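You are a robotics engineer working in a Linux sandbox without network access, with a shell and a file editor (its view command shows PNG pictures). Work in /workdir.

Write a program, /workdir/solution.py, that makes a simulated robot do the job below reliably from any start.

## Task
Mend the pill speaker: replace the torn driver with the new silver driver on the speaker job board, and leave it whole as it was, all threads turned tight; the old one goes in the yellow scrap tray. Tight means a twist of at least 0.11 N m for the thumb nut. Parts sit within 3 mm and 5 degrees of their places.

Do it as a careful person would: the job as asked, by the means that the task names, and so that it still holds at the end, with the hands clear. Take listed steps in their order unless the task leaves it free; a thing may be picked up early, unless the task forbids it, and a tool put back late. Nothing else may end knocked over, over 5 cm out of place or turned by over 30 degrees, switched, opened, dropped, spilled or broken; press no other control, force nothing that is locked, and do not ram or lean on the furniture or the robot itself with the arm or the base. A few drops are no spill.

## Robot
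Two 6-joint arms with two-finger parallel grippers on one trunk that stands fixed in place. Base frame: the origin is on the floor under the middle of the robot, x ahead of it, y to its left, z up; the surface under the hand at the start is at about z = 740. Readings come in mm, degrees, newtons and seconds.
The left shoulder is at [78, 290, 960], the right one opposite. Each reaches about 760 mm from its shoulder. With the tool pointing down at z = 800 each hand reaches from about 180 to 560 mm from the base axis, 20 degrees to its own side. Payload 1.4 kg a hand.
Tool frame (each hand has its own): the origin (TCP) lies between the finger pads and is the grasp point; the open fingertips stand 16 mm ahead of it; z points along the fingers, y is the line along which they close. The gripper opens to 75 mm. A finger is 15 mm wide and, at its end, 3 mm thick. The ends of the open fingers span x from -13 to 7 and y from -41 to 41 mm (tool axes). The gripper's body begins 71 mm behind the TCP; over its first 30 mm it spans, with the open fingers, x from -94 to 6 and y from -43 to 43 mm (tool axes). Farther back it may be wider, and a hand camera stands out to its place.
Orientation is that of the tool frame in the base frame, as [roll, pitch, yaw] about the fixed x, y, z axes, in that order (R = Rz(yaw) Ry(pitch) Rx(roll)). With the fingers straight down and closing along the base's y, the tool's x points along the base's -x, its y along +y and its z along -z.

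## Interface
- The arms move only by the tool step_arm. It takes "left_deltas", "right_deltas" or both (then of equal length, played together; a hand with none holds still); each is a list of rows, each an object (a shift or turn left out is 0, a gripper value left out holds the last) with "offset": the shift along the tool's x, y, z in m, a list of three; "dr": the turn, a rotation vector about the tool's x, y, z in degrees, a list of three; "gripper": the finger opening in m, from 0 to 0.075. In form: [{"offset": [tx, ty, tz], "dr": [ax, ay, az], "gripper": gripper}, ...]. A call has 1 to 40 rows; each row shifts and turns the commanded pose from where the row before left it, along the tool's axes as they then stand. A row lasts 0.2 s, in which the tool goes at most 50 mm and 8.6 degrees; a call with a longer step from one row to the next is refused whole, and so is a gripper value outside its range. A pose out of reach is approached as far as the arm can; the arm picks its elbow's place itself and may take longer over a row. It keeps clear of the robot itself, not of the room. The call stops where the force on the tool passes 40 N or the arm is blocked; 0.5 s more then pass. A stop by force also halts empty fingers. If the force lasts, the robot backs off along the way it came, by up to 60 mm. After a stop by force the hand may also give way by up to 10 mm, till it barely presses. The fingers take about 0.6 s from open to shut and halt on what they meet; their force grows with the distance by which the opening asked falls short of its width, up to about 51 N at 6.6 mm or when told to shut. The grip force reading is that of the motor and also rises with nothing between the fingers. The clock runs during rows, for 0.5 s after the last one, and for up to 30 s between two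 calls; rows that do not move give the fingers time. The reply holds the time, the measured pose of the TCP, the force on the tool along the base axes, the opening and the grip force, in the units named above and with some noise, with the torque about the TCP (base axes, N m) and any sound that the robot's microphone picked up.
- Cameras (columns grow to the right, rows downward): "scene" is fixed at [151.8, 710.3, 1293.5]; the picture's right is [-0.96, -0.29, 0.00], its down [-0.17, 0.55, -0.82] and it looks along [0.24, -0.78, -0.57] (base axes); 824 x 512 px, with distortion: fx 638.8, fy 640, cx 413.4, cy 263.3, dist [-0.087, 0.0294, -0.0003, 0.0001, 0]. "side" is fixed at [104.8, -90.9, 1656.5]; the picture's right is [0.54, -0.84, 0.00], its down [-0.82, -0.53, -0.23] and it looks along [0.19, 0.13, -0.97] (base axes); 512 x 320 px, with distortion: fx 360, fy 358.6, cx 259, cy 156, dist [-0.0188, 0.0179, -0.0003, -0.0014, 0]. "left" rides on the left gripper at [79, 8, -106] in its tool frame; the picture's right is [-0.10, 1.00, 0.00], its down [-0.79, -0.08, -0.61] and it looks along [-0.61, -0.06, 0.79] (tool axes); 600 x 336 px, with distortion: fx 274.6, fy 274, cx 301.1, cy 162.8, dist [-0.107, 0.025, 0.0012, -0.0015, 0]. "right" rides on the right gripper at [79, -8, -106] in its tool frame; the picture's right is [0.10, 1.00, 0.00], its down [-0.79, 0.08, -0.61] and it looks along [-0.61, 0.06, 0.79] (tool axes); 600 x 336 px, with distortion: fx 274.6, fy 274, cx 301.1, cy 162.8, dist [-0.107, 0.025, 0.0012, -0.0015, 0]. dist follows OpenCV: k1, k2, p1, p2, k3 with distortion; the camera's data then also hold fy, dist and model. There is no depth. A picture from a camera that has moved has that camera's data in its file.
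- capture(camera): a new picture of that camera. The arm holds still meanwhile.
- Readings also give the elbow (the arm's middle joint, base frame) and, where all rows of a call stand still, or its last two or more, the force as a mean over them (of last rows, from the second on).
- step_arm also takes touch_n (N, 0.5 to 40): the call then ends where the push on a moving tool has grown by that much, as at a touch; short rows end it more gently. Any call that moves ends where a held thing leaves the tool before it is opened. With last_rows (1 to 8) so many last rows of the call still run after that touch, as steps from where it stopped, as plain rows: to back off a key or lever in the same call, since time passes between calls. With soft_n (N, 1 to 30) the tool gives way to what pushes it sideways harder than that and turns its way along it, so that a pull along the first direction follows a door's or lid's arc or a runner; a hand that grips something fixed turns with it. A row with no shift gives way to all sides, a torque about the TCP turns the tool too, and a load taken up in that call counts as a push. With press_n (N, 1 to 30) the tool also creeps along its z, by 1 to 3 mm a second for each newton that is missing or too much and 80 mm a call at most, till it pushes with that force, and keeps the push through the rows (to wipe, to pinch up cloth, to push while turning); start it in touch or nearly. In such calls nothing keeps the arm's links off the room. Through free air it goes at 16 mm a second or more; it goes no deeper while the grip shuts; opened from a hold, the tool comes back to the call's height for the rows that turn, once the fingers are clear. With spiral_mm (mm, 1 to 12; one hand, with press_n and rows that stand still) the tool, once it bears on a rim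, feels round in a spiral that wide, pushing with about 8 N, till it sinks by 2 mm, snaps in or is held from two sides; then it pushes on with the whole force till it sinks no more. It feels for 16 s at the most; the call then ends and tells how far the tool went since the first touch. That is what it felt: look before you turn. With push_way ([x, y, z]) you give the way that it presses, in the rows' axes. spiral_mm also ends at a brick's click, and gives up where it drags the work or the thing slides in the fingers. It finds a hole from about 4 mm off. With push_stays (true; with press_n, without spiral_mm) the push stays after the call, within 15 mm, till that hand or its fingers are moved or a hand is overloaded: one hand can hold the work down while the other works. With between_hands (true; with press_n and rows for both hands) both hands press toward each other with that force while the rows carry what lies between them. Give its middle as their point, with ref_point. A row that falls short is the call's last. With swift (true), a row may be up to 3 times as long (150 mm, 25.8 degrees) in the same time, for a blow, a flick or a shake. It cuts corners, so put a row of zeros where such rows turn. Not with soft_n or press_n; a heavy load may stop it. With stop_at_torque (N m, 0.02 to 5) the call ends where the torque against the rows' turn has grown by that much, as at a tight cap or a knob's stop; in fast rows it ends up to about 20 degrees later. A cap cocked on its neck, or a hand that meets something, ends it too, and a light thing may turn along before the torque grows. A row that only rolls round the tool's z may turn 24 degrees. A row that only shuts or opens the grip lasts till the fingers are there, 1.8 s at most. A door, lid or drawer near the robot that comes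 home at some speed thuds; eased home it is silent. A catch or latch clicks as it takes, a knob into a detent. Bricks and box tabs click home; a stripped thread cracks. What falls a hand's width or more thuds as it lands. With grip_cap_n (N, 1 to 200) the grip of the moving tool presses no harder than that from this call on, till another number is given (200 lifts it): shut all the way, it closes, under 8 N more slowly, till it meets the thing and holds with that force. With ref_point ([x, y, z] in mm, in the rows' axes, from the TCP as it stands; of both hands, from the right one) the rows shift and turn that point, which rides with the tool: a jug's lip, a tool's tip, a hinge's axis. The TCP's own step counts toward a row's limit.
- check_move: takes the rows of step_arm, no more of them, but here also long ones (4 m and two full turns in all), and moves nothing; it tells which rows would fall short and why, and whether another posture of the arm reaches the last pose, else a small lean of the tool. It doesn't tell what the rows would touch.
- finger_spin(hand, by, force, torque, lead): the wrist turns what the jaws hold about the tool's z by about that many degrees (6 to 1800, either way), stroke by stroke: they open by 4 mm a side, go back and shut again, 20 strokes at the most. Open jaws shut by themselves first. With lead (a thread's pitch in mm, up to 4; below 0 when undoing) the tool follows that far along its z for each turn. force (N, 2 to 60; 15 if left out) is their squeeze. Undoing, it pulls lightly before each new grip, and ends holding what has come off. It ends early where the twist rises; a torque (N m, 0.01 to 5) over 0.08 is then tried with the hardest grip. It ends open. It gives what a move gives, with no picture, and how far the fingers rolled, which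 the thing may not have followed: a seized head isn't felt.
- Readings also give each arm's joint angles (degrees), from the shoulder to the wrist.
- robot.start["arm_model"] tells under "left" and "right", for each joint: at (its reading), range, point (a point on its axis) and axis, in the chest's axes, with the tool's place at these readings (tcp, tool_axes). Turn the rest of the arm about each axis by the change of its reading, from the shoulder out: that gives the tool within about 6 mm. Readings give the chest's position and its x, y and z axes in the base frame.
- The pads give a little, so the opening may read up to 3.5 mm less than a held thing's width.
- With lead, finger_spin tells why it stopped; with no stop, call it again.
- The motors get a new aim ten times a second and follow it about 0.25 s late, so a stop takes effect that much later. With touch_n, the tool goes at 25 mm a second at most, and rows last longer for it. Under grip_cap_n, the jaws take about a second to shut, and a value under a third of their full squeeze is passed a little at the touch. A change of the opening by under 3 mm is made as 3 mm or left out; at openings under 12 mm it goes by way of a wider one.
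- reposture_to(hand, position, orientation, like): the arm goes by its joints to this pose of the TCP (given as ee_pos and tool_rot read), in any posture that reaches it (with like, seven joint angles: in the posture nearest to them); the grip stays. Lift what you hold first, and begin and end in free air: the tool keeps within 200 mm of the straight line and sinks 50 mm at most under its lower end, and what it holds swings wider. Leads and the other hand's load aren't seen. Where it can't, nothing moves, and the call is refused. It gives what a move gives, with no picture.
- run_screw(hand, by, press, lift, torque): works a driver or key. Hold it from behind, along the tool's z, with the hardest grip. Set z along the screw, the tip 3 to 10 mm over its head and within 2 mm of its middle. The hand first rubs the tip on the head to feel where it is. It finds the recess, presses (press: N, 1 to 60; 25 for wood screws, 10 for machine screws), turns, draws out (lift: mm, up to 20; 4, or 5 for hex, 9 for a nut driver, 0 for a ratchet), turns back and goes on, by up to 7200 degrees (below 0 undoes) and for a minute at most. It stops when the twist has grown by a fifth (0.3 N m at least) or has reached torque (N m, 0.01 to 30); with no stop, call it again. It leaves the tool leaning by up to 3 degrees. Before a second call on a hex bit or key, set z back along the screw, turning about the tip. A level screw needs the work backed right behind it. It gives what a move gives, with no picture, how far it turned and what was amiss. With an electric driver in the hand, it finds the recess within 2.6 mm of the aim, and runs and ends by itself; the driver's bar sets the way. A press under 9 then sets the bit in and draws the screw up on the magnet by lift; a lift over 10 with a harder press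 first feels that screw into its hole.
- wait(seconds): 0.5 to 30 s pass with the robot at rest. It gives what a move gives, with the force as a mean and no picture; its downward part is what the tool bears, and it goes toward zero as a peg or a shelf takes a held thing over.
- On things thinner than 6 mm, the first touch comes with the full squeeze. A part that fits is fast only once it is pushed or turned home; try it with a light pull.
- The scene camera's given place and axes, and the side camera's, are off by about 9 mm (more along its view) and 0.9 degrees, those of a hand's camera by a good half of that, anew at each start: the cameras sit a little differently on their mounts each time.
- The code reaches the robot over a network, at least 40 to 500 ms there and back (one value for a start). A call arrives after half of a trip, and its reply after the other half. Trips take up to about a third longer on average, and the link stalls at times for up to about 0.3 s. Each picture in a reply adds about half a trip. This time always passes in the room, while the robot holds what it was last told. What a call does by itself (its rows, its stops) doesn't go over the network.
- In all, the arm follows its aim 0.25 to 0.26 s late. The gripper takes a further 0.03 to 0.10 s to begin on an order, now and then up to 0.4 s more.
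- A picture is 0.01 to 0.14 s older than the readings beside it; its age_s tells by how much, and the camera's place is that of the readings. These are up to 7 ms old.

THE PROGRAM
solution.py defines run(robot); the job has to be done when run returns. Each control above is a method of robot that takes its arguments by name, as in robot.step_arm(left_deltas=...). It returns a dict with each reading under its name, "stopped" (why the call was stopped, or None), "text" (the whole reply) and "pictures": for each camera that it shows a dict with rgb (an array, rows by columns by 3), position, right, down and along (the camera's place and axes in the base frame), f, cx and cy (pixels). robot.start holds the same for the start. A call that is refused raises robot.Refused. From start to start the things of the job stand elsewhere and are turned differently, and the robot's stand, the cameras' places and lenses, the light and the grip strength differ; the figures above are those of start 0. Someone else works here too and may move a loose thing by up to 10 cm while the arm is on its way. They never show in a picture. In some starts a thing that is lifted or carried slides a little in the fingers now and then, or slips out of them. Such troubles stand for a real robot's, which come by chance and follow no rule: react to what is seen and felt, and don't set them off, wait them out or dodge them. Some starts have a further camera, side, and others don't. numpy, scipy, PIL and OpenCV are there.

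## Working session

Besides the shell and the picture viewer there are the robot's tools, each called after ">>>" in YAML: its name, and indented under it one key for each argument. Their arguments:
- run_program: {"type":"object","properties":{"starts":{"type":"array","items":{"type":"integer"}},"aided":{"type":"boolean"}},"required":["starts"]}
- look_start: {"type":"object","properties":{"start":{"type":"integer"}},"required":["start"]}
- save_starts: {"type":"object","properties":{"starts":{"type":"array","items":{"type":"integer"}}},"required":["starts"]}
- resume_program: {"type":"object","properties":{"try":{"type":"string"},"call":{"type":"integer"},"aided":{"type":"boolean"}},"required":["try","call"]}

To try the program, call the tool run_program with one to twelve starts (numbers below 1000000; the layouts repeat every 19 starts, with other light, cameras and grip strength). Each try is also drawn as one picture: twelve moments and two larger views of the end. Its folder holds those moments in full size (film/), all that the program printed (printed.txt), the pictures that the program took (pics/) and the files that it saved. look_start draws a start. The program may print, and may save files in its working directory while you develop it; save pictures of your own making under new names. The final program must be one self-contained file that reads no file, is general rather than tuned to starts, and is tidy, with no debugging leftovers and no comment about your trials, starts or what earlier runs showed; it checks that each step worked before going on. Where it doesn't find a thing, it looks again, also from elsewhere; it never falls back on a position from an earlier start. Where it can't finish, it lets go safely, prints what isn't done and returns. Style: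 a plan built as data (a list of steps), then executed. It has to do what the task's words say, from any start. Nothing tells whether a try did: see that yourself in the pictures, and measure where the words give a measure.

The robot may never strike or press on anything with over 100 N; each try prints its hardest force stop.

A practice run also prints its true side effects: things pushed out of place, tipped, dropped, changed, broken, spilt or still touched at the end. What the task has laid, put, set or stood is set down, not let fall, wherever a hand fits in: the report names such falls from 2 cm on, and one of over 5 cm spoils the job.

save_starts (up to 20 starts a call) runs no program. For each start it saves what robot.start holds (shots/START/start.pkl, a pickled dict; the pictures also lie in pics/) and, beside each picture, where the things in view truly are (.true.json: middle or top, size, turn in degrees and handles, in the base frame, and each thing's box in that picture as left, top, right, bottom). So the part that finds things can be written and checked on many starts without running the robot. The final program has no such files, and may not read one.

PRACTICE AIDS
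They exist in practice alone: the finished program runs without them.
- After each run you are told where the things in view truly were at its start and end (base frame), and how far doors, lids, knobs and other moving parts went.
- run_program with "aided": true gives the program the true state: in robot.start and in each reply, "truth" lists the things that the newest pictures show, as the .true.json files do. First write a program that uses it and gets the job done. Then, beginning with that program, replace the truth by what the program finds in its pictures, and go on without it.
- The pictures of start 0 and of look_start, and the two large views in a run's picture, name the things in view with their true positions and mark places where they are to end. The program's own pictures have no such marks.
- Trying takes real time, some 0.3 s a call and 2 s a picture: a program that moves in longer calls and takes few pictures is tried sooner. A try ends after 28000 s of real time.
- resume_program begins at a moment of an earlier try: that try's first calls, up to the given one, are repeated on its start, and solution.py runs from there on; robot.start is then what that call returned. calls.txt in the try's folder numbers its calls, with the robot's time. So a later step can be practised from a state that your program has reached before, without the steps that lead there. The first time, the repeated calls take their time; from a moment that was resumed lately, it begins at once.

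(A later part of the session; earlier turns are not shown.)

```bash
cd /workdir && cat src/70_job.py && cat src/dev.py && cat tools/build.py && cat exp/full.py
```

```text
# ---------------------------------------------------------------- the job

class Job(Hands):
    """The steps. Each goes on from whatever state it finds, so that it can be tried again."""

    def learn_cameras(self):
        for arm in self.arms:
            if arm.mount is arm.given_mount:
                self.learn_camera(arm)
                self.park(arm)

    def get_ready(self):
        """Have the speaker at a good place, and both arms calibrated."""
        if self.origin is None:
            self.origin = self.speaker.pose
        if self.place is None or effort(self.place, self.speaker.pose[None])[0] > 0.45:
            place = self.choose_place()
            if effort(place, self.speaker.pose[None])[0] > 0.05:
                self.carry_speaker(place)
            self.place = self.speaker.pose
        first, second = sorted(self.arms, key=lambda arm: not arm.learned)
        if not second.learned:
            self.place, self.horizon = None, self.horizon - 15      # should this fail, a nearer place is next
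            self.learn_arms((first, VIEWPOINTS[:5]), (second, VIEWPOINTS), (first, VIEWPOINTS[4:]))
            self.place = self.speaker.pose
            self.survey()
        if self.reallot() < -10:
            self.place = None
            raise Trouble("there is no room for the parts")

    def take_out(self, part):
        if part.seated or self.housed(part):
            self.get_ready()
            if part.seated and part is self.grille:
                arm = self.pull_grille()
            elif part.seated and part.round:
                arm = self.unscrew(part)
            else:
                way = self.resting_place(part, self.takers(part), self.givers(part))
                if way is None:
                    raise Trouble(f"there is no room for the {part.name}")
                self.pick(part, way)
                arm = way.arm
            self.set_aside(arm)

    def in_tray(self, part):
        return not part.seated and (abs(placed(inv(self.tray.pose), part.pose[:3, 3])[:2]) < [34, 27]).all()

    def scrap(self, part):
        if not self.in_tray(part):
            if part.seated:
                self.get_ready()
            way = self.fetch(part)
            self.put(way.arm, way.pose, self.tray)
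        if not self.in_tray(part):
            raise Trouble(f"the {part.name} isn't in the tray")

    def put_in(self, part):
        self.get_ready()
        if part.round:
            self.screw(part)
        else:
            if not (part.seated or self.sits(part)):
                self.fit(part)
            part.seated = True
            self.settle(part)
        if part is self.grille:
            self.press_home()

    def put_back(self):
        """Stand the speaker where it was found, or as near to that as there is room."""
        places, room = self.spots(self.speaker, self.blocks(self.speaker))
        places = np.vstack([self.origin[None], places[effort(self.origin, places) < 1.5]])
        free = self.room(placed_all(places, self.speaker.spine()[0]), self.blocks(self.speaker)) > 32
        costs = effort(self.origin, places) + 9 * ~(free & (self.carries(places)[1] > -10))
        if effort(self.origin, self.speaker.pose[None])[0] > costs.min() + 0.3:
            self.carry_speaker(places[costs.argmin()])

    def stand_clear(self):
        for arm in self.arms:
            self.park(arm)

    def free_hands(self):
        """Set down what the hands still hold, and take them off the work."""
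        for arm in self.arms:
            part = arm.part
            arm.load[:] = 0
            arm.reset()
            if part is not None:
                arm.grip(0, part.force)
                if arm.width < part.across - 6:
                    part.pose, part.held, arm.part = self.where(part), None, None
                else:
                    arm.load[2] = part.weight
            elif not arm.parked:
                arm.grip(min(75, arm.width + 14))
        for arm in self.arms:
            if arm.pose[2, 3] < GRILLE_TOP + 25:
                arm.rise(25 if arm.part else GRILLE_TOP + 30 - arm.pose[2, 3], free=False)
        for arm in self.arms:
            if arm.part is not None:
                self.set_aside(arm)

    def regroup(self):
        """After a trouble: free the hands, and see anew where everything is."""
        self.free_hands()
        if self.origin is not None:
            for part in reversed(self.loose()):
                if part is not self.tray and self.search(part) and part.seat is not None and part.edges and not part.round:
                    part.seated = self.sits(part)
            self.survey()

    def attempt(self, action, *arguments, tries=6):
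        for count in range(tries):
            try:
                if count:
                    self.regroup()
                action(self, *arguments)
                return True
            except (Trouble, self.robot.Refused, ValueError, cv2.error) as trouble:
                print(f"    trouble: {trouble}")
        return False


PLAN = [
    ("find where the cameras sit on the hands", Job.learn_cameras),
    ("find the speaker", Job.find_speaker),
    ("find the board, the tray and the new driver", Job.survey),
    ("bring the speaker within reach of both arms", Job.get_ready),
    ("pull the grille off", Job.take_out, "grille"),
    ("unscrew the first thumb nut", Job.take_out, "first nut"),
    ("unscrew the second thumb nut", Job.take_out, "second nut"),
    ("take the clamp plate out", Job.take_out, "plate"),
    ("take the gasket out", Job.take_out, "gasket"),
    ("see which driver is torn", Job.tell_drivers_apart),
    ("put the torn driver into the scrap tray", Job.scrap, "torn driver"),
    ("put the new driver in", Job.put_in, "new driver"),
    ("put the gasket back", Job.put_in, "gasket"),
    ("put the clamp plate back", Job.put_in, "plate"),
    ("screw the second thumb nut tight", Job.put_in, "second nut"),
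    ("screw the first thumb nut tight", Job.put_in, "first nut"),
    ("see that the second thumb nut is still tight", Job.put_in, "second nut"),
    ("press the grille on", Job.put_in, "grille"),
    ("stand the speaker where it was", Job.put_back),
    ("take the hands clear", Job.stand_clear),
]


def run(robot):
    job = Job(robot)
    for index, (words, action, *names) in enumerate(PLAN):
        print(words)
        if not job.attempt(action, *[job.parts[name] for name in names]):
            job.attempt(Job.free_hands, tries=1)
            job.attempt(Job.stand_clear, tries=1)
            print("not done: " + "; ".join(step[0] for step in PLAN[index:]))
            return
    print("the speaker is mended")


# ---------------------------------------------------------------- development only
import pickle, io, zlib, traceback, sys, time as _time, builtins
np.set_printoptions(precision=1, suppress=True, linewidth=200)
LOGF = None
def log(*a):
    global LOGF
    if LOGF is None: LOGF = open('log.txt', 'w')
    builtins.print(*a, file=LOGF, flush=True)
class Proxy:
    def __init__(s, robot, calls=0):
        s.r, s.start, s.Refused, s.calls, s.log, s.truth, s.time, s.last = robot, robot.start, robot.Refused, calls, [], {}, 0, robot.start
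        s.keep(robot.start)
    def keep(s, rep):
        s.time = rep.get('time', s.time)
        if 'left_ee_pos' in rep: s.last = rep
        if rep.get('truth') is not None: s.truth = rep['truth']
    def __getattr__(s, name):
        if name.startswith('__') or name == 'r': raise AttributeError(name)
        f = getattr(s.r, name)
        def call(**kw):
            s.calls += 1
            rep = f(**kw); s.keep(rep)
            if name not in ('capture', 'check_move') and (rep.get('stopped') or extra(rep)): log('   !', s.calls, name, rep.get('stopped'), extra(rep))
            return rep
        return call
def extra(rep): return [l for l in rep['text'].split('\n') if l and not l.startswith(('right_', 'chest', 'left_', 'time', 'stops so')) and 'joints allow' not in l]
VIEWS, MOVES, FITS = [], [], []
_look = Arm.look
def look(self):
    v = _look(self); v.call = self.robot.calls; v.truth = self.robot.truth; v.width = self.width
    d = {k: x for k, x in v.__dict__.items() if k not in ('log', 'rgb', 'free')}
    d['png'] = cv2.imencode('.png', v.rgb)[1]; d['bits'] = np.packbits(v.free)
    VIEWS.append(d); return v
Arm.look = look
def tru(robot, name, near=None):
    c = [t for t in robot.truth if name in t['name']]
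    if near is not None: c.sort(key=lambda t: norm(np.array(t['centre'][:2]) - near[:2]))
    return c[0] if c else None
def short(t): return '%s %s %s %s' % (t['name'].split()[-1] if 'driver' != t['name'].split()[-1] else t['name'][:4], [round(x, 1) for x in t['centre']], round(t['yaw'], 1), t.get('tilt'))
def tr(robot, *only):
    log('    T:', '; '.join(short(t) for t in robot.truth if any(o in t['name'] for o in only)))
def dump(o, name):
    class Q(pickle.Pickler):
        def persistent_id(s, x):
            if isinstance(x, Proxy): return 'robot'
            if isinstance(x, type) and globals().get(x.__name__) is x and x.__name__ not in ('Rotation', 'cKDTree'): return 'class ' + x.__name__
    with open(name, 'wb') as f: Q(f).dump(o)
def load(name, robot=None):
    class U(pickle.Unpickler):
        def persistent_load(s, i): return robot if i == 'robot' else globals()[i[6:]]
    return U(open(name, 'rb')).load()
def views(run):
    out = []
    for d in load('/workdir/runs/%s/views.pkl' % run):
        v = View.__new__(View); v.__dict__ = d
        if 'png' in d: v.rgb = cv2.imdecode(d['png'], 1); v.free = np.unpackbits(d['bits'])[:336 * 600].reshape(336, 600)
        out.append(v)
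    return out
View.__getattr__ = lambda s, n: s.__dict__.setdefault('log', np.log(s.rgb.astype(np.float32) + 30)) if n == 'log' else object.__getattribute__(s, n)
def drawn(v, pose, solids, im=None, k=3, colour=(255, 0, 255)):
    if im is None: im = cv2.resize(v.rgb, None, fx=k, fy=k, interpolation=cv2.INTER_CUBIC)
    for s in solids:
        px = outline(v, pose, s)[1]
        for p, ok in zip(px, v.shows(px)):
            if ok: cv2.circle(im, tuple(np.round((p + .5) * k - .5).astype(int).tolist()), 1 if k > 1.9 else 0, colour, -1)
    return im
def crop(im, v, point, half=60, k=3):
    c = (v.pixels(point) * k).astype(int); h = half * k
    return np.pad(im, ((2 * h, 2 * h), (2 * h, 2 * h), (0, 0)))[max(c[1] + h, 0):max(c[1] + h, 0) + 2 * h, max(c[0] + h, 0):max(c[0] + h, 0) + 2 * h]
_send = Arm.send
def send(self, rows, rest=1, **o):
    q0 = self.joints
    try: return _send(self, rows, rest, **o)
    finally:
        r = self.robot.last
        MOVES.append(dict(arm=self.side, call=self.robot.calls, t=self.robot.time, q0=q0, q=self.joints, aim=self.aim, way=getattr(self, 'way', None), n=len(rows), rest=rest, o=o, F=r[self.side + '_contact_force'], M=r[self.side + '_moment'], w=self.width, f=r[self.side + '_finger_force'], stop=r.get('stopped'), pose=self.pose, friction=self.friction, droop=self.droop,
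                          who='/'.join(f.name for f in traceback.extract_stack()[-6:-1] if f.name not in ('attempt', 'run', 'traced', 'move'))))
Arm.send = send
_fit_shape, LAST, ALL = fit_shape, [None, 0], []
def fit_shape(*a, **k):
    LAST[:] = _fit_shape(*a, **k); ALL[:] = ALL[-3:] + [tuple(LAST)]; return tuple(LAST)
_match = Eyes.match
def match(self, view, part, guess, *a, **k):
    LAST[:] = None, 0
    pose = _match(self, view, part, guess, *a, **k)
    if isinstance(self.robot, Proxy):
        holes = self.shows_holes(part); got = pose if holes or pose is not None else LAST[0]; LAST[1] = next((g for p, g in ALL if p is pose), LAST[1]); ALL.clear()
        FITS.append(dict(call=view.call, name=part.name, guess=guess, pose=got, edges=[Edge(slab(230, 58, 29, part.size[2]))] if holes else self.edges(part), agree=LAST[1], free=np.packbits(view.free), a=a, k=k))
        log('      c%d %s %s%s %s' % (view.call, view.arm[0], part.name, ' (held)' if part.held is not None else '', 'NONE' if pose is None else ''), *([] if got is None else [got[:3, 3], '%.1f' % yaw_of(got), 'd', gap(guess, got), 'ag %.2f' % LAST[1]]))
    return pose
Eyes.match = match
def trace(cls, *names):
    for name in names:
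        def wrap(f, name=name):
            def traced(self, *a, **k):
                if not isinstance(self.robot, Proxy): return f(self, *a, **k)
                t0 = _time.process_time()
                what = [x.name if isinstance(x, Part) else x.side if isinstance(x, Arm) else '%s ease %.0f' % (x.arm.side, x.ease) if isinstance(x, Way) else '%s %.0f' % (x[:3, 3], yaw_of(x)) for x in a if isinstance(x, (Part, Arm, Way)) or isinstance(x, np.ndarray) and x.shape == (4, 4)]
                log('  %s c%d t%.0f' % (name, self.robot.calls, self.robot.time), *what)
                r = f(self, *a, **k)
                if name in ('search', 'reallot'): log('    ->', r, 'cpu %.1f' % (_time.process_time() - t0), *([a[0].pose[:3, 3], '%.0f' % yaw_of(a[0].pose)] if a else []))
                if name == 'choose_place': log('    ->', r[:2, 3], '%.0f' % yaw_of(r), 'worker', self.worker.side, 'holder', self.holder and self.holder.side, 'cpu %.1f' % (_time.process_time() - t0))
                if name in ('put', 'fit', 'screw', 'press_home', 'unscrew'): tr(self.robot, 'nut', 'driver', 'plate', 'housing', 'grille')
                return r
            return traced
        setattr(cls, name, wrap(getattr(cls, name)))
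trace(Hands, 'pick', 'put', 'insert', 'fit', 'pull_grille', 'press_home', 'unscrew', 'screw', 'start_nut', 'comes_off', 'choose_place', 'search', 'survey', 'reallot', 'learn_arms')
trace(Job, 'regroup')
_wiggle = Hands.wiggle
def wiggle(arm, middle):
    z = arm.pose[2, 3]; r = _wiggle(arm, middle); log('      c%d wiggle h %.1f %.1f %.1f' % (arm.robot.calls, z - middle[2, 3], MOVES[-2]['pose'][2, 3] - middle[2, 3], arm.pose[2, 3] - middle[2, 3])); return r
Hands.wiggle = staticmethod(wiggle)
_reset = Arm.reset
def reset(self):
    if not self.unsure: log('      c%d reset %s lag' % (self.robot.calls, self.side), self.aim - self.balance(self.joints, self.load)[0])
    _reset(self)
Arm.reset = reset
_calibrate = Eyes.calibrate
def calibrate(self):
    r = _calibrate(self)
    if isinstance(self.robot, Proxy): log('      c%d cal %s n%d worst %.1f' % (self.robot.calls, self.sightings[-1][0][0], len(self.sightings), r), self.stands[-1])
    return r
Eyes.calibrate = calibrate
def finish(): dump(VIEWS, 'views.pkl'); dump(MOVES, 'moves.pkl'); dump(FITS, 'fits.pkl')
def mark(b, name):
    dump(b, name + '.pkl'); log('==== %s call %d t %.0f cpu %.0f' % (name, b.robot.calls, b.robot.time, _time.process_time()))
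_init = Trouble.__init__
def trouble_init(self, *a):
    _init(self, *a)
    if LOGF: log('   TROUBLE', *a, ' @', '/'.join('%s:%d' % (f.name, f.lineno) for f in traceback.extract_stack()[-9:-1] if f.name not in ('attempt', 'run', 'traced', 'steps')))
Trouble.__init__ = trouble_init
def steps(job, first=0, last=99, tries=6):
    try:
        for index, (words, action, *names) in list(enumerate(PLAN))[first:last]:
            mark(job, 's%02d' % index); log('#', words)
            if not job.attempt(action, *[job.parts[n] for n in names], tries=tries):
                print('FAILED at', index, words, 'call', job.robot.calls)
                return False
            finish()
        print('DONE call', job.robot.calls, 't', job.robot.time)
    except Exception:
        log(traceback.format_exc()); print(traceback.format_exc()[-400:])
    finally:
        mark(job, 'end'); finish()
def wake_any(robot, pattern, pkl):
    import glob, re
    found = []
    for f in glob.glob('/workdir/runs/%s/log.txt' % pattern):
        m = re.search(r'==== %s call (\d+) t (\d+)' % pkl, open(f).read())
        if m:
            run = f.split('/')[-2]; b = load('/workdir/runs/%s/%s.pkl' % (run, pkl), None)
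            d = abs(float(m[2]) - robot.start.get('time', float(m[2])))
            for side, p in robot.start['pictures'].items():
                if side in ('left', 'right'):
                    a = getattr(b, side); d += norm((a.chain.forward(a.joints)[0] @ a.given_mount)[:3, 3] - p['position'])
            found.append((d, run, int(m[1])))
    d, run, call = min(found); print('woke', run, call, round(d, 1))
    return wake(robot, run, pkl, call)
def wake(robot, run, pkl, call):
    robot = Proxy(robot, call); b = load('/workdir/runs/%s/%s.pkl' % (run, pkl), robot)
    b.__dict__.setdefault('horizon', 655)
    for a in b.arms: a.__dict__.setdefault('former_aim', a.aim)
    for k, q in make_parts().items(): b.parts[k].edges = q.edges; b.parts[k].slack = q.slack; b.parts[k].flat = q.flat; b.parts[k].__dict__.setdefault('sag', 0.0)
    if 'left_ee_pos' in robot.start:
        for a in b.arms: a.note(robot.start)
    return b
_push_both = Bench.push_both
def push_both(self, joints, forces):
    try: return _push_both(self, joints, forces)
    finally:
        if isinstance(self.robot, Proxy): log('      c%d push' % self.robot.calls, *['%s F%s at %s w%.1f' % (a.side[0], f, gap(a.base @ a.chain.forward(a.links(joints[a]))[0], a.pose), a.width) for a, f in forces.items()])
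Bench.push_both = push_both
_stance = Hands.stance
def stance(self, holder, frame):
    r = _stance(self, holder, frame); log('      stance', r[0][0, 3], r[2]); return r
Hands.stance = stance
import sys,glob
# build.py exp-file | dev | final
parts=sorted(glob.glob('/workdir/src/[0-9]*.py'))
if sys.argv[1]!='final': parts+=['/workdir/src/dev.py',sys.argv[1]]
open('/workdir/solution.py','w').write(''.join(open(p).read() for p in parts))
import py_compile; py_compile.compile('/workdir/solution.py',doraise=True)
def run(robot):
    steps(Job(Proxy(robot)))
```

```bash
cd /workdir && cat src/30_arm.py src/40_parts.py
```

```text
# ---------------------------------------------------------------- arms

FRICTION = np.array([0.22, 1.25, 0.78, 0.58, 0.65, 0.6])    # degrees a joint trails its aim, as a rule
DROOP = np.array([0, -0.22, -0.17, 0, 0, 0])                # degrees its aim leads it either way
STIFFNESS = np.radians([80, 80, 80, 10, 10, 10])            # N m per degree
POSTURE = np.array([0, 30, 75, 72, 90, 0.0])
STILL, UP = {"offset": [0, 0, 0]}, np.array([0, 0, 1.0])
WRIST = np.array([-44, 0, -190.0])                          # in the tool frame
PLAY = np.array([0.17, 0.04, 0.02, 0.03, 0.06, 0.03])       # degrees a link trails its motor


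def tool_reading(reply, side):
    return pose_of(reply[side + "_ee_pos"],
                   Rotation.from_euler("xyz", reply[side + "_tool_rot"], degrees=True).as_matrix())


def camera_reading(picture):
    axes = np.array([picture["right"], picture["down"], picture["along"]]).T
    return pose_of(picture["position"], Rotation.from_matrix(axes).as_matrix())


class Arm:
    """One arm: its readings, its calibration, and moves that allow for its soft joints."""

    def __init__(self, robot, side):
        start = robot.start
        self.robot, self.side, self.sign = robot, side, 1 if side == "left" else -1
        self.chain = Chain(start["arm_model"][side], pose_of(start["chest position"], np.array(start["chest axes"]).T))
        self.set_errors(np.zeros((3, 6)))
        self.mount = self.given_mount = inv(tool_reading(start, side)) @ camera_reading(start["pictures"][side])
        self.load, self.droop, self.friction = np.zeros(3), DROOP, FRICTION
        self.other = self.part = None
        self.unsure = self.learned = self.parked = False
        self.note(start)
        self.aim = self.former_aim = self.joints

    def note(self, reply):
        joints = np.array(reply[self.side + "_joint angles"])[Chain.USED]
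        self.joints = self.chain.inverse(tool_reading(reply, self.side), joints)[0]
        if reply.get("stopped"):
            self.aim, self.unsure = self.joints, True
        self.width = reply[self.side + "_width"]
        self.twist = reply[self.side + "_moment"][2]

    def call(self, control, **arguments):
        reply = control(**arguments)
        self.note(reply)
        self.other.note(reply)
        return reply

    # -- where the links truly are

    def set_errors(self, errors):
        """Rows, each in units of its likely size: the joints' offsets, their sag, the tool's shift and the base's tilt."""
        self.errors = errors
        middle = at(400, 0, 800)
        self.base = middle @ nudged(np.eye(4), errors[2] * [0, 0, 0, 0.7, 0.7, 0.7]) @ inv(middle)

    def leverage(self, joints):
        """Per joint: how much more the wrist's weight bears on it than usual, and its turn per mm of the tool."""
        pose, slope = self.chain.forward(joints)
        back = np.swapaxes(slope, -1, -2)
        lever = pose[..., None, :3, :3] @ np.array([-44, 0, -110.0])
        weight = np.degrees(back[..., 2]) + np.cross(back[..., 3:], lever)[..., 2]
        return weight / 100 + [0, 4, 2.6, 0, 0, 0], np.linalg.solve(back @ slope + 1e-4 * np.eye(6), back[..., :3])

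    def links(self, joints, leverage=None):
        """The links' true angles at some readings. The shift fades as the arm stretches."""
        strain, turns = self.leverage(joints) if leverage is None else leverage
        shift = turns @ (self.errors[2, :3] * 20)
        shift /= np.maximum(1, norm(shift, axis=-1, keepdims=True) / 12)
        return joints + self.errors[0] * [0.6, 0.7, 0.7, 3, 1.5, 3] + self.errors[1] * strain * 0.3 + shift

    def trail(self):
        return PLAY * np.clip((self.aim - self.joints) / 0.3, -1, 1)

    @property
    def pose(self):
        return self.base @ self.chain.forward(self.links(self.joints) - self.trail())[0]

    def solve(self, poses, start=None):
        """Joint readings at which the tool truly stands at the poses, and the degrees left to the limits."""
        if start is None:
            start = np.broadcast_to(POSTURE, poses.shape[:-2] + (6,)).copy()
            bearing = self.bearing(poses @ np.r_[WRIST, 1])
            start[..., 0] = bearing * self.chain.axes[0, 2]
            start[..., 5] = wrapped(bearing - heading_of(poses)) * self.chain.axes[0, 2]
        links, miss = self.chain.inverse(inv(self.base) @ poses, start)
        joints = links
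        for _ in range(2 if len(poses) > 200 else 5):
            joints = joints + links - self.links(joints)
        room = np.minimum(joints - self.chain.low, self.chain.high - joints)
        room[..., 2] = np.minimum(joints, links)[..., 2] - 17      # the elbow is to stay bent
        return joints, np.where(miss < 0.5, room.min(-1), -90)

    # -- moving

    def balance(self, joints, force):
        """The aim at which the tool, at these joints, gives a force (N), and how far friction lets the aim be off it."""
        strain = self.leverage(joints)[0] * [0, 1, 0, 0, 0, 0]
        bend = np.degrees(np.divide(force, 1000) @ self.chain.forward(joints)[1][..., :3, :]) / STIFFNESS
        return joints + self.droop + 0.09 * strain + bend, np.maximum(0.1, self.friction - 0.37 * strain)

    def rows(self, aims, grip=None, swift=False):
        """Rows for step_arm that take the aim through these joint values."""
        rows, poses = [], self.chain.forward(np.vstack([self.aim, aims]))[0]
        for before, after in zip(poses, poses[1:]):
            whole = gap(before, after)
            parts = int(max(norm(whole[:3]) / 48, norm(whole[3:]) / 8.3) / (3 if swift else 1)) + 1
            for part in range(parts):
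                axes = nudged(before, whole * part / parts)[:3, :3]
                rows.append({"offset": (whole[:3] @ axes / parts / 1000).tolist(),
                             "dr": (whole[3:] @ axes / parts).tolist()})
        if grip is not None:
            rows[0]["gripper"] = grip / 1000
        self.former_aim, self.aim, self.parked = self.aim, aims[-1], False
        return rows

    def lead(self, poses):
        """Aims that take the tool through the poses, ahead of its friction and its load."""
        joints, room = self.solve(np.array(poses))
        if room[0] < -60:
            joints[0], room[0] = self.joints, 0
        met = np.nonzero(room > -60)[0]
        joints = np.array([np.interp(np.arange(len(poses)), met, column[met]) for column in joints.T]).T
        astray = (self.base @ self.chain.forward(self.links(joints))[0] - poses)[:, :3, 3]
        if room[-1] < -5 or astray[:, 2].min() < -15 or norm(astray, axis=1).max() > 80:
            raise Trouble(f"the {self.side} arm can't reach {poses[-1][:3, 3].round()}")
        middle, friction = self.balance(self.joints, np.zeros(3))
        way, ways, reached = np.clip((self.aim - middle) / friction, -1, 1), [], joints[0]
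        for target in joints[1:]:
            moves = abs(target - reached) > 0.04
            way, reached = np.where(moves, np.sign(target - reached), way), np.where(moves, target, reached)
            ways.append(way)
        self.way = np.where(abs(joints[-1] - joints[max(-3, -len(joints))]) > 0.4, way, 0)
        middle, friction = self.balance(joints, self.load)
        return np.clip(middle + np.array(ways[:1] + ways) * (friction + PLAY), self.chain.low + 0.5, self.chain.high - 0.5)

    def bearing(self, point):
        way = np.asarray(point)[..., :2] - self.chain.points[0, :2]
        return np.degrees(np.arctan2(way[..., 1], way[..., 0]))

    def line(self, start, end, speed):
        """Poses after start up to end, so many mm apart, turning the way that the wrist can."""
        first, last = (self.bearing(pose[:3, 3]) + wrapped(heading_of(pose) - self.bearing(pose[:3, 3]))
                       for pose in (start, end))
        rest = gap(start, nudged(end, np.r_[0, 0, 0, 0, 0, first - last]))
        count = int(max(norm(rest[:3]) / speed, (norm(rest[3:]) + abs(last - first)) / min(7, speed / 3))) + 1
        return [nudged(nudged(start, rest * share), np.r_[0, 0, 0, 0, 0, (last - first) * share])
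                for share in np.arange(1, count + 1) / count]

    def path(self, goals, speed):
        poses = [self.pose]
        for goal in goals:
            poses += self.line(poses[-1], goal, speed)
        return self.lead(poses)

    def send(self, rows, rest=1, again=True, **options):
        """Play rows; returns whether a torque ended them. If the arm balks at the first, it is led up to them anew."""
        rows = rows + [STILL] * rest
        for first in range(0, len(rows), 40):
            reply = self.call(self.robot.step_arm, **{self.side + "_deltas": rows[first:first + 40]}, **options)
            if again and not first and "(row 1: the arm can't take" in reply["text"] and not reply["stopped"]:
                start, end = self.former_aim, self.aim
                self.reset()
                lead_in, self.aim = self.rows(np.array([(self.aim + start) / 2, start])), end
                return self.send(lead_in + rows, 0, again=False, **options)
            if reply["stopped"]:
                if "stop_at_torque" in options and "torque" in reply["stopped"]:
                    return True
                raise Trouble(f"the {self.side} arm {reply['stopped'].split(';')[0]}")
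        if abs(self.aim - self.joints)[[0, 5]].max() > 12:
            self.aim, self.unsure = self.joints, True
            raise Trouble(f"the {self.side} arm fell short of its rows")
        return False

    def reset(self):
        """Tell the arm to stand where it is, so that its aim is known again."""
        pose, joints = self.chain.forward(self.joints)[0], self.joints
        try:
            self.call(self.robot.reposture_to, hand=self.side, position=pose[:3, 3].tolist(),
                      orientation=Rotation.from_matrix(pose[:3, :3]).as_euler("xyz", degrees=True).tolist(),
                      like=np.insert(joints, 2, 0).tolist())
            self.aim, self.unsure = joints, False
        except self.robot.Refused:
            self.send(self.pushing(joints, self.load), again=False)

    def move(self, *goals, speed=35, grip=None, rest=1, free=True):
        """Go through the goals; in free air, learn from the end how far the joints trail."""
        self.send(self.rows(self.path(goals, speed), grip), rest)
        if free and rest and self.followed(goals[-1]):
            middle, friction = self.balance(self.joints, self.load)
            surprise = 0.1 * np.clip(self.aim - middle - self.way * friction, -0.5, 0.5)
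            self.droop, self.friction = self.droop + surprise * abs(self.way), self.friction + surprise * self.way

    def followed(self, goal, again=True):
        """Whether the joints are near their aim. If not, and the goal is close, it is tried once more."""
        middle, friction = self.balance(self.joints, self.load)
        if (abs(self.aim - middle) - friction).max() < 2:
            return True
        self.reset()
        if norm(gap(goal, self.pose)[:3]) > (25 if again else 8):
            raise Blocked(f"the {self.side} arm is held back")
        if again:
            self.send(self.rows(self.path([goal], 8)))
            self.followed(goal, again=False)
        return False

    def approach(self, goal, tolerance, drop):
        """Come onto a pose with every joint running as it will for a drop from there, and trim till the pose is met."""
        target, below = self.solve(np.array([goal, raised(goal, -drop)]))[0]
        way = np.where(below - target < -0.2, -1, 1)
        run = way * np.maximum(abs(below - target) * 12 / drop, [0.6, 0.6, 0.6, 1, 1, 1])
        middle, friction = self.balance(target, self.load)
        ahead, trim = way * (friction + PLAY), 0
        for attempt in range(6):
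            back = middle - run - ahead
            self.send(self.rows(np.array([(self.aim + back) / 2, back, back]
                                         + [middle + ahead + trim - run * share for share in (0.75, 0.5, 0.25, 0)])))
            if not self.followed(goal):
                continue
            miss = gap(goal, self.pose)
            if max(norm(miss[:2]), abs(miss[2]) / 3, 1.5 * norm(miss[3:])) < tolerance * (1 + attempt / 8):
                break
            trim = np.clip(trim + (1 if attempt == 0 else 0.6) * (target - self.joints + self.trail()), -1, 1)

    def onward(self, drop, speed=3):
        """Go on straight down, keeping each joint's lead."""
        start = self.pose
        joints = self.solve(np.array([start] + self.line(start, raised(start, -drop), speed)))[0]
        self.send(self.rows(self.aim + joints[1:] - joints[0]))

    def drawn_in(self, poses):
        """The poses, each moved as far toward the shoulder as the arm's reach calls for."""
        inward = self.chain.points[0, :2] - poses[:, :2, 3]
        shifts = np.multiply.outer([0, 6, 12, 20, 32, 48, 70], inward / norm(inward, axis=1, keepdims=True))
        options = at(shifts[..., 0], shifts[..., 1]) @ poses
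        return options[(self.solve(options)[1] > 0).argmax(0), np.arange(len(poses))]

    def rise(self, height, speed=8, **options):
        self.move(*self.drawn_in(raised(self.pose, [height])), speed=speed, **options)

    def pushing(self, joints, force):
        """Rows that make the tool, held at these joints, push with a force."""
        return self.rows(self.aim + np.outer([0.25, 0.5, 0.75, 1], self.balance(joints, force)[0] - self.aim))

    def grip(self, width, force=200):
        self.former_aim = self.aim
        self.send([{"gripper": width / 1000}], rest=0, grip_cap_n=force)

    # -- looking

    def look(self):
        """A picture of the hand's camera, with the gripper masked out."""
        picture = self.robot.capture(camera=self.side)["pictures"][self.side]
        self.joints = self.chain.inverse(camera_reading(picture) @ inv(self.given_mount), self.joints)[0]
        tool = self.pose
        view = View(picture, tool @ self.mount)
        view.tool, view.joints, view.trail, view.arm = tool, self.joints, self.trail(), self.side
        outline = np.vstack([FINGER, [[5, 0, -50], [5, 30, -62], [-55, 25, -62]]]) + [0, self.width / 2, 0]
        for side in (1, -1):
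            view.hide(placed(tool, outline[:7] * [1, side, 1]))
            view.hide(placed(tool, outline[[0, 1, 6, 7, 8, 9, 10]] * [1, side, 1]))
        view.free[258:, 100:500] = 0
        return view


# ---------------------------------------------------------------- the parts
# A part's frame has its origin in the middle of its underside, and x along its length.

GRILLE_TOP = BOARD + 60
STUD_X, DRIVER_X, STUD_TOP = 92.8, 47.8, 54.7
DARK, PALE = np.ones(3) / 3, -np.ones(3) / 3
BRASS, BLUE, GREEN = np.array([-0.6, -0.2, 0.8]), np.array([1, 0, -1.0]), np.array([1, -1, 0.0])

HOLES, STUDS = (DRIVER_X, -DRIVER_X), (STUD_X, -STUD_X)

NUT_EDGES = [Edge(np.vstack([disc(10.2, 0), disc(10.2, 10)]), BRASS)]
DRIVER_EDGES = [Edge(np.vstack([disc(19, 23), disc(18.3, 24.3), disc(16.7, 25)]), DARK), Edge(slab(46, 46, 4.5, 23))] + [
    Edge(disc(1.7, 23, x, y), DARK) for x in (-18, 18) for y in (-18, 18)]
GASKET_EDGES = [Edge(np.vstack([slab(212, 50, 25, 0), slab(212, 50, 25, 5)]), BLUE)] + [
    Edge(disc(19.8, z, x), -BLUE, side) for x in HOLES for z, side in ((0, -1), (5, 1))]
PLATE_EDGES = [Edge(slab(212, 50, 25, 4)), Edge(slab(212, 50, 25, 0), None, 1), Edge(slab(30, 12, 0.5, 13))] + [
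    Edge(disc(19.8, z, x), None, side) for x in HOLES for z, side in ((0, -1), (4, 0))] + [Edge(disc(3, 4, x)) for x in STUDS]
UNDER_PLATE_EDGES = [Edge(slab(212, 50, 25, 35.7), BLUE, 1)] + [Edge(disc(19.8, 35.7, x), -BLUE, -1) for x in HOLES]
TRAY_EDGES = [Edge(np.vstack([slab(100, 85, 8, 0), slab(100, 85, 8, 20)]), BRASS)]
HOUSING_EDGES = [Edge(slab(34, 38.5, 0.5, 27.3), GREEN), Edge(slab(230, 58, 29, 22), DARK)]


def shifted(edges, pose):
    return [Edge(placed(pose, edge.solid), edge.colour, edge.side) for edge in edges]


def stud_edges(low, colour):
    return [Edge(np.vstack([disc(2.5, low, x), disc(2.5, STUD_TOP - 1.2, x), disc(1.4, STUD_TOP, x)]), colour)
            for x in STUDS]


class Part:
    """A thing of the job: its shape, how it is gripped, and where it is now."""

    def __init__(self, name, size, edges=None, across=0, tips=0, headings=(), back=0, force=30, weight=0.0,
                 seat=None, entry=0, slack=0):
        self.name, self.size, self.edges, self.weight = name, size, edges, weight
        self.across, self.force = across, force     # the width that the fingers grip, and how hard
        self.tips, self.headings, self.back = tips, headings, back      # where the fingertips go, and which ways round
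        self.seat, self.entry = seat, entry         # its place in the housing, and the height at which it is free of it
        self.slack = slack                          # it has gone in if it is no higher than this over its place
        self.seated, self.seen = seat is not None, name == "speaker"     # seen: from close by
        self.pose = self.held = self.spot = None    # when loose; in the tool frame when held; the spot kept for it
        self.sag = 0.0                              # when held, an end may hang so much lower than is known
        self.long, self.round, self.flat = size[0] > 2 * size[1], size[0] < 30, size[0] > 10 * size[2]
        self.swing = 0 if self.round else 45 if size[0] == size[1] else 90     # a wider turn shows nothing new
        self.opening, self.hover = min(75, across + 22), max(40, size[2] - tips + 18)

    def grasp(self, heading, lean=0, along=0):
        return at(along, yaw=heading) @ hand_at(-self.back, 0, self.tips + 4 + abs(lean) / 12, 0, lean) @ at(z=-12)

    def handles(self):
        """All that it can be gripped by at need: the heading, the place along it, and the width there."""
        if self.round:
            return [(heading, 0, self.across) for heading in range(0, 360, 24)]
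        places = (0, 35, -35, 70, -70) if self.headings == (0, 180) else (0,)
        bridge = [(90, 0, 55), (270, 0, 55)] if self.name == "gasket" else []
        return [(heading, along, self.across) for heading in self.headings for along in places] + bridge

    def hull(self):
        length, width, height = self.size
        radius = width / 2 if self.long or self.round else 4
        return np.vstack([slab(length, width, radius, 0), slab(length, width, radius, height)])

    def spine(self):
        """Points and a radius, whose circles cover the ground that the part takes."""
        length, width, _ = self.size
        along = np.linspace(-1, 1, 7) * (length - width) / 2 if self.long else [0]
        return np.outer(along, [1, 0, 0]), width / 2 if self.long or self.round else 0.65 * width


class Nut(Part):
    """A thumb nut, and what is learned while it is turned."""

    def __init__(self, name, x):
        super().__init__(name, (20.4, 20.4, 10), NUT_EDGES, 20, 0, (0, 90, 180, 270), seat=at(x, 0, 45), entry=10,
                         slack=1.3)
        self.rise = 0.0     # how far up its stud it is
        self.begin(at())

    def begin(self, pose):
        """Keep where the nut is to stay, and start anew on how far a stroke drags it and how a back swing lands."""
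        self.home, self.walk, self.landing = pose[:2, 3], np.zeros(2), np.array([0, 0, 2.0])


def make_parts():
    along, across, square = (0, 180), (90, 270), (0, 90, 180, 270)
    driver = dict(size=(46, 46, 25), edges=DRIVER_EDGES, across=46, tips=16, headings=square, weight=0.5,
                  entry=15, slack=7)
    parts = [
        Part("speaker", (230, 58, 60), None, 58, 3, along, force=60, weight=6),
        Part("grille", (230, 58, 38), None, 58, 12, along, back=20, force=60, weight=1, seat=at(z=22), entry=24,
             slack=12),
        Nut("first nut", STUD_X),
        Nut("second nut", -STUD_X),
        Part("plate", (212, 50, 13), PLATE_EDGES, 30, 5, across, weight=0.5, seat=at(z=40.7), entry=14, slack=2.5),
        Part("gasket", (212, 50, 5), GASKET_EDGES, 50, -0.5, along, seat=at(z=35.7), entry=19, slack=4.5),
        Part("good driver", seat=at(-DRIVER_X, 0, 13.6), **driver),
        Part("torn driver", seat=at(DRIVER_X, 0, 13.6), **driver),
        Part("new driver", **driver),
        Part("tray", (100, 85, 20), TRAY_EDGES)]
    return {part.name: part for part in parts}
```

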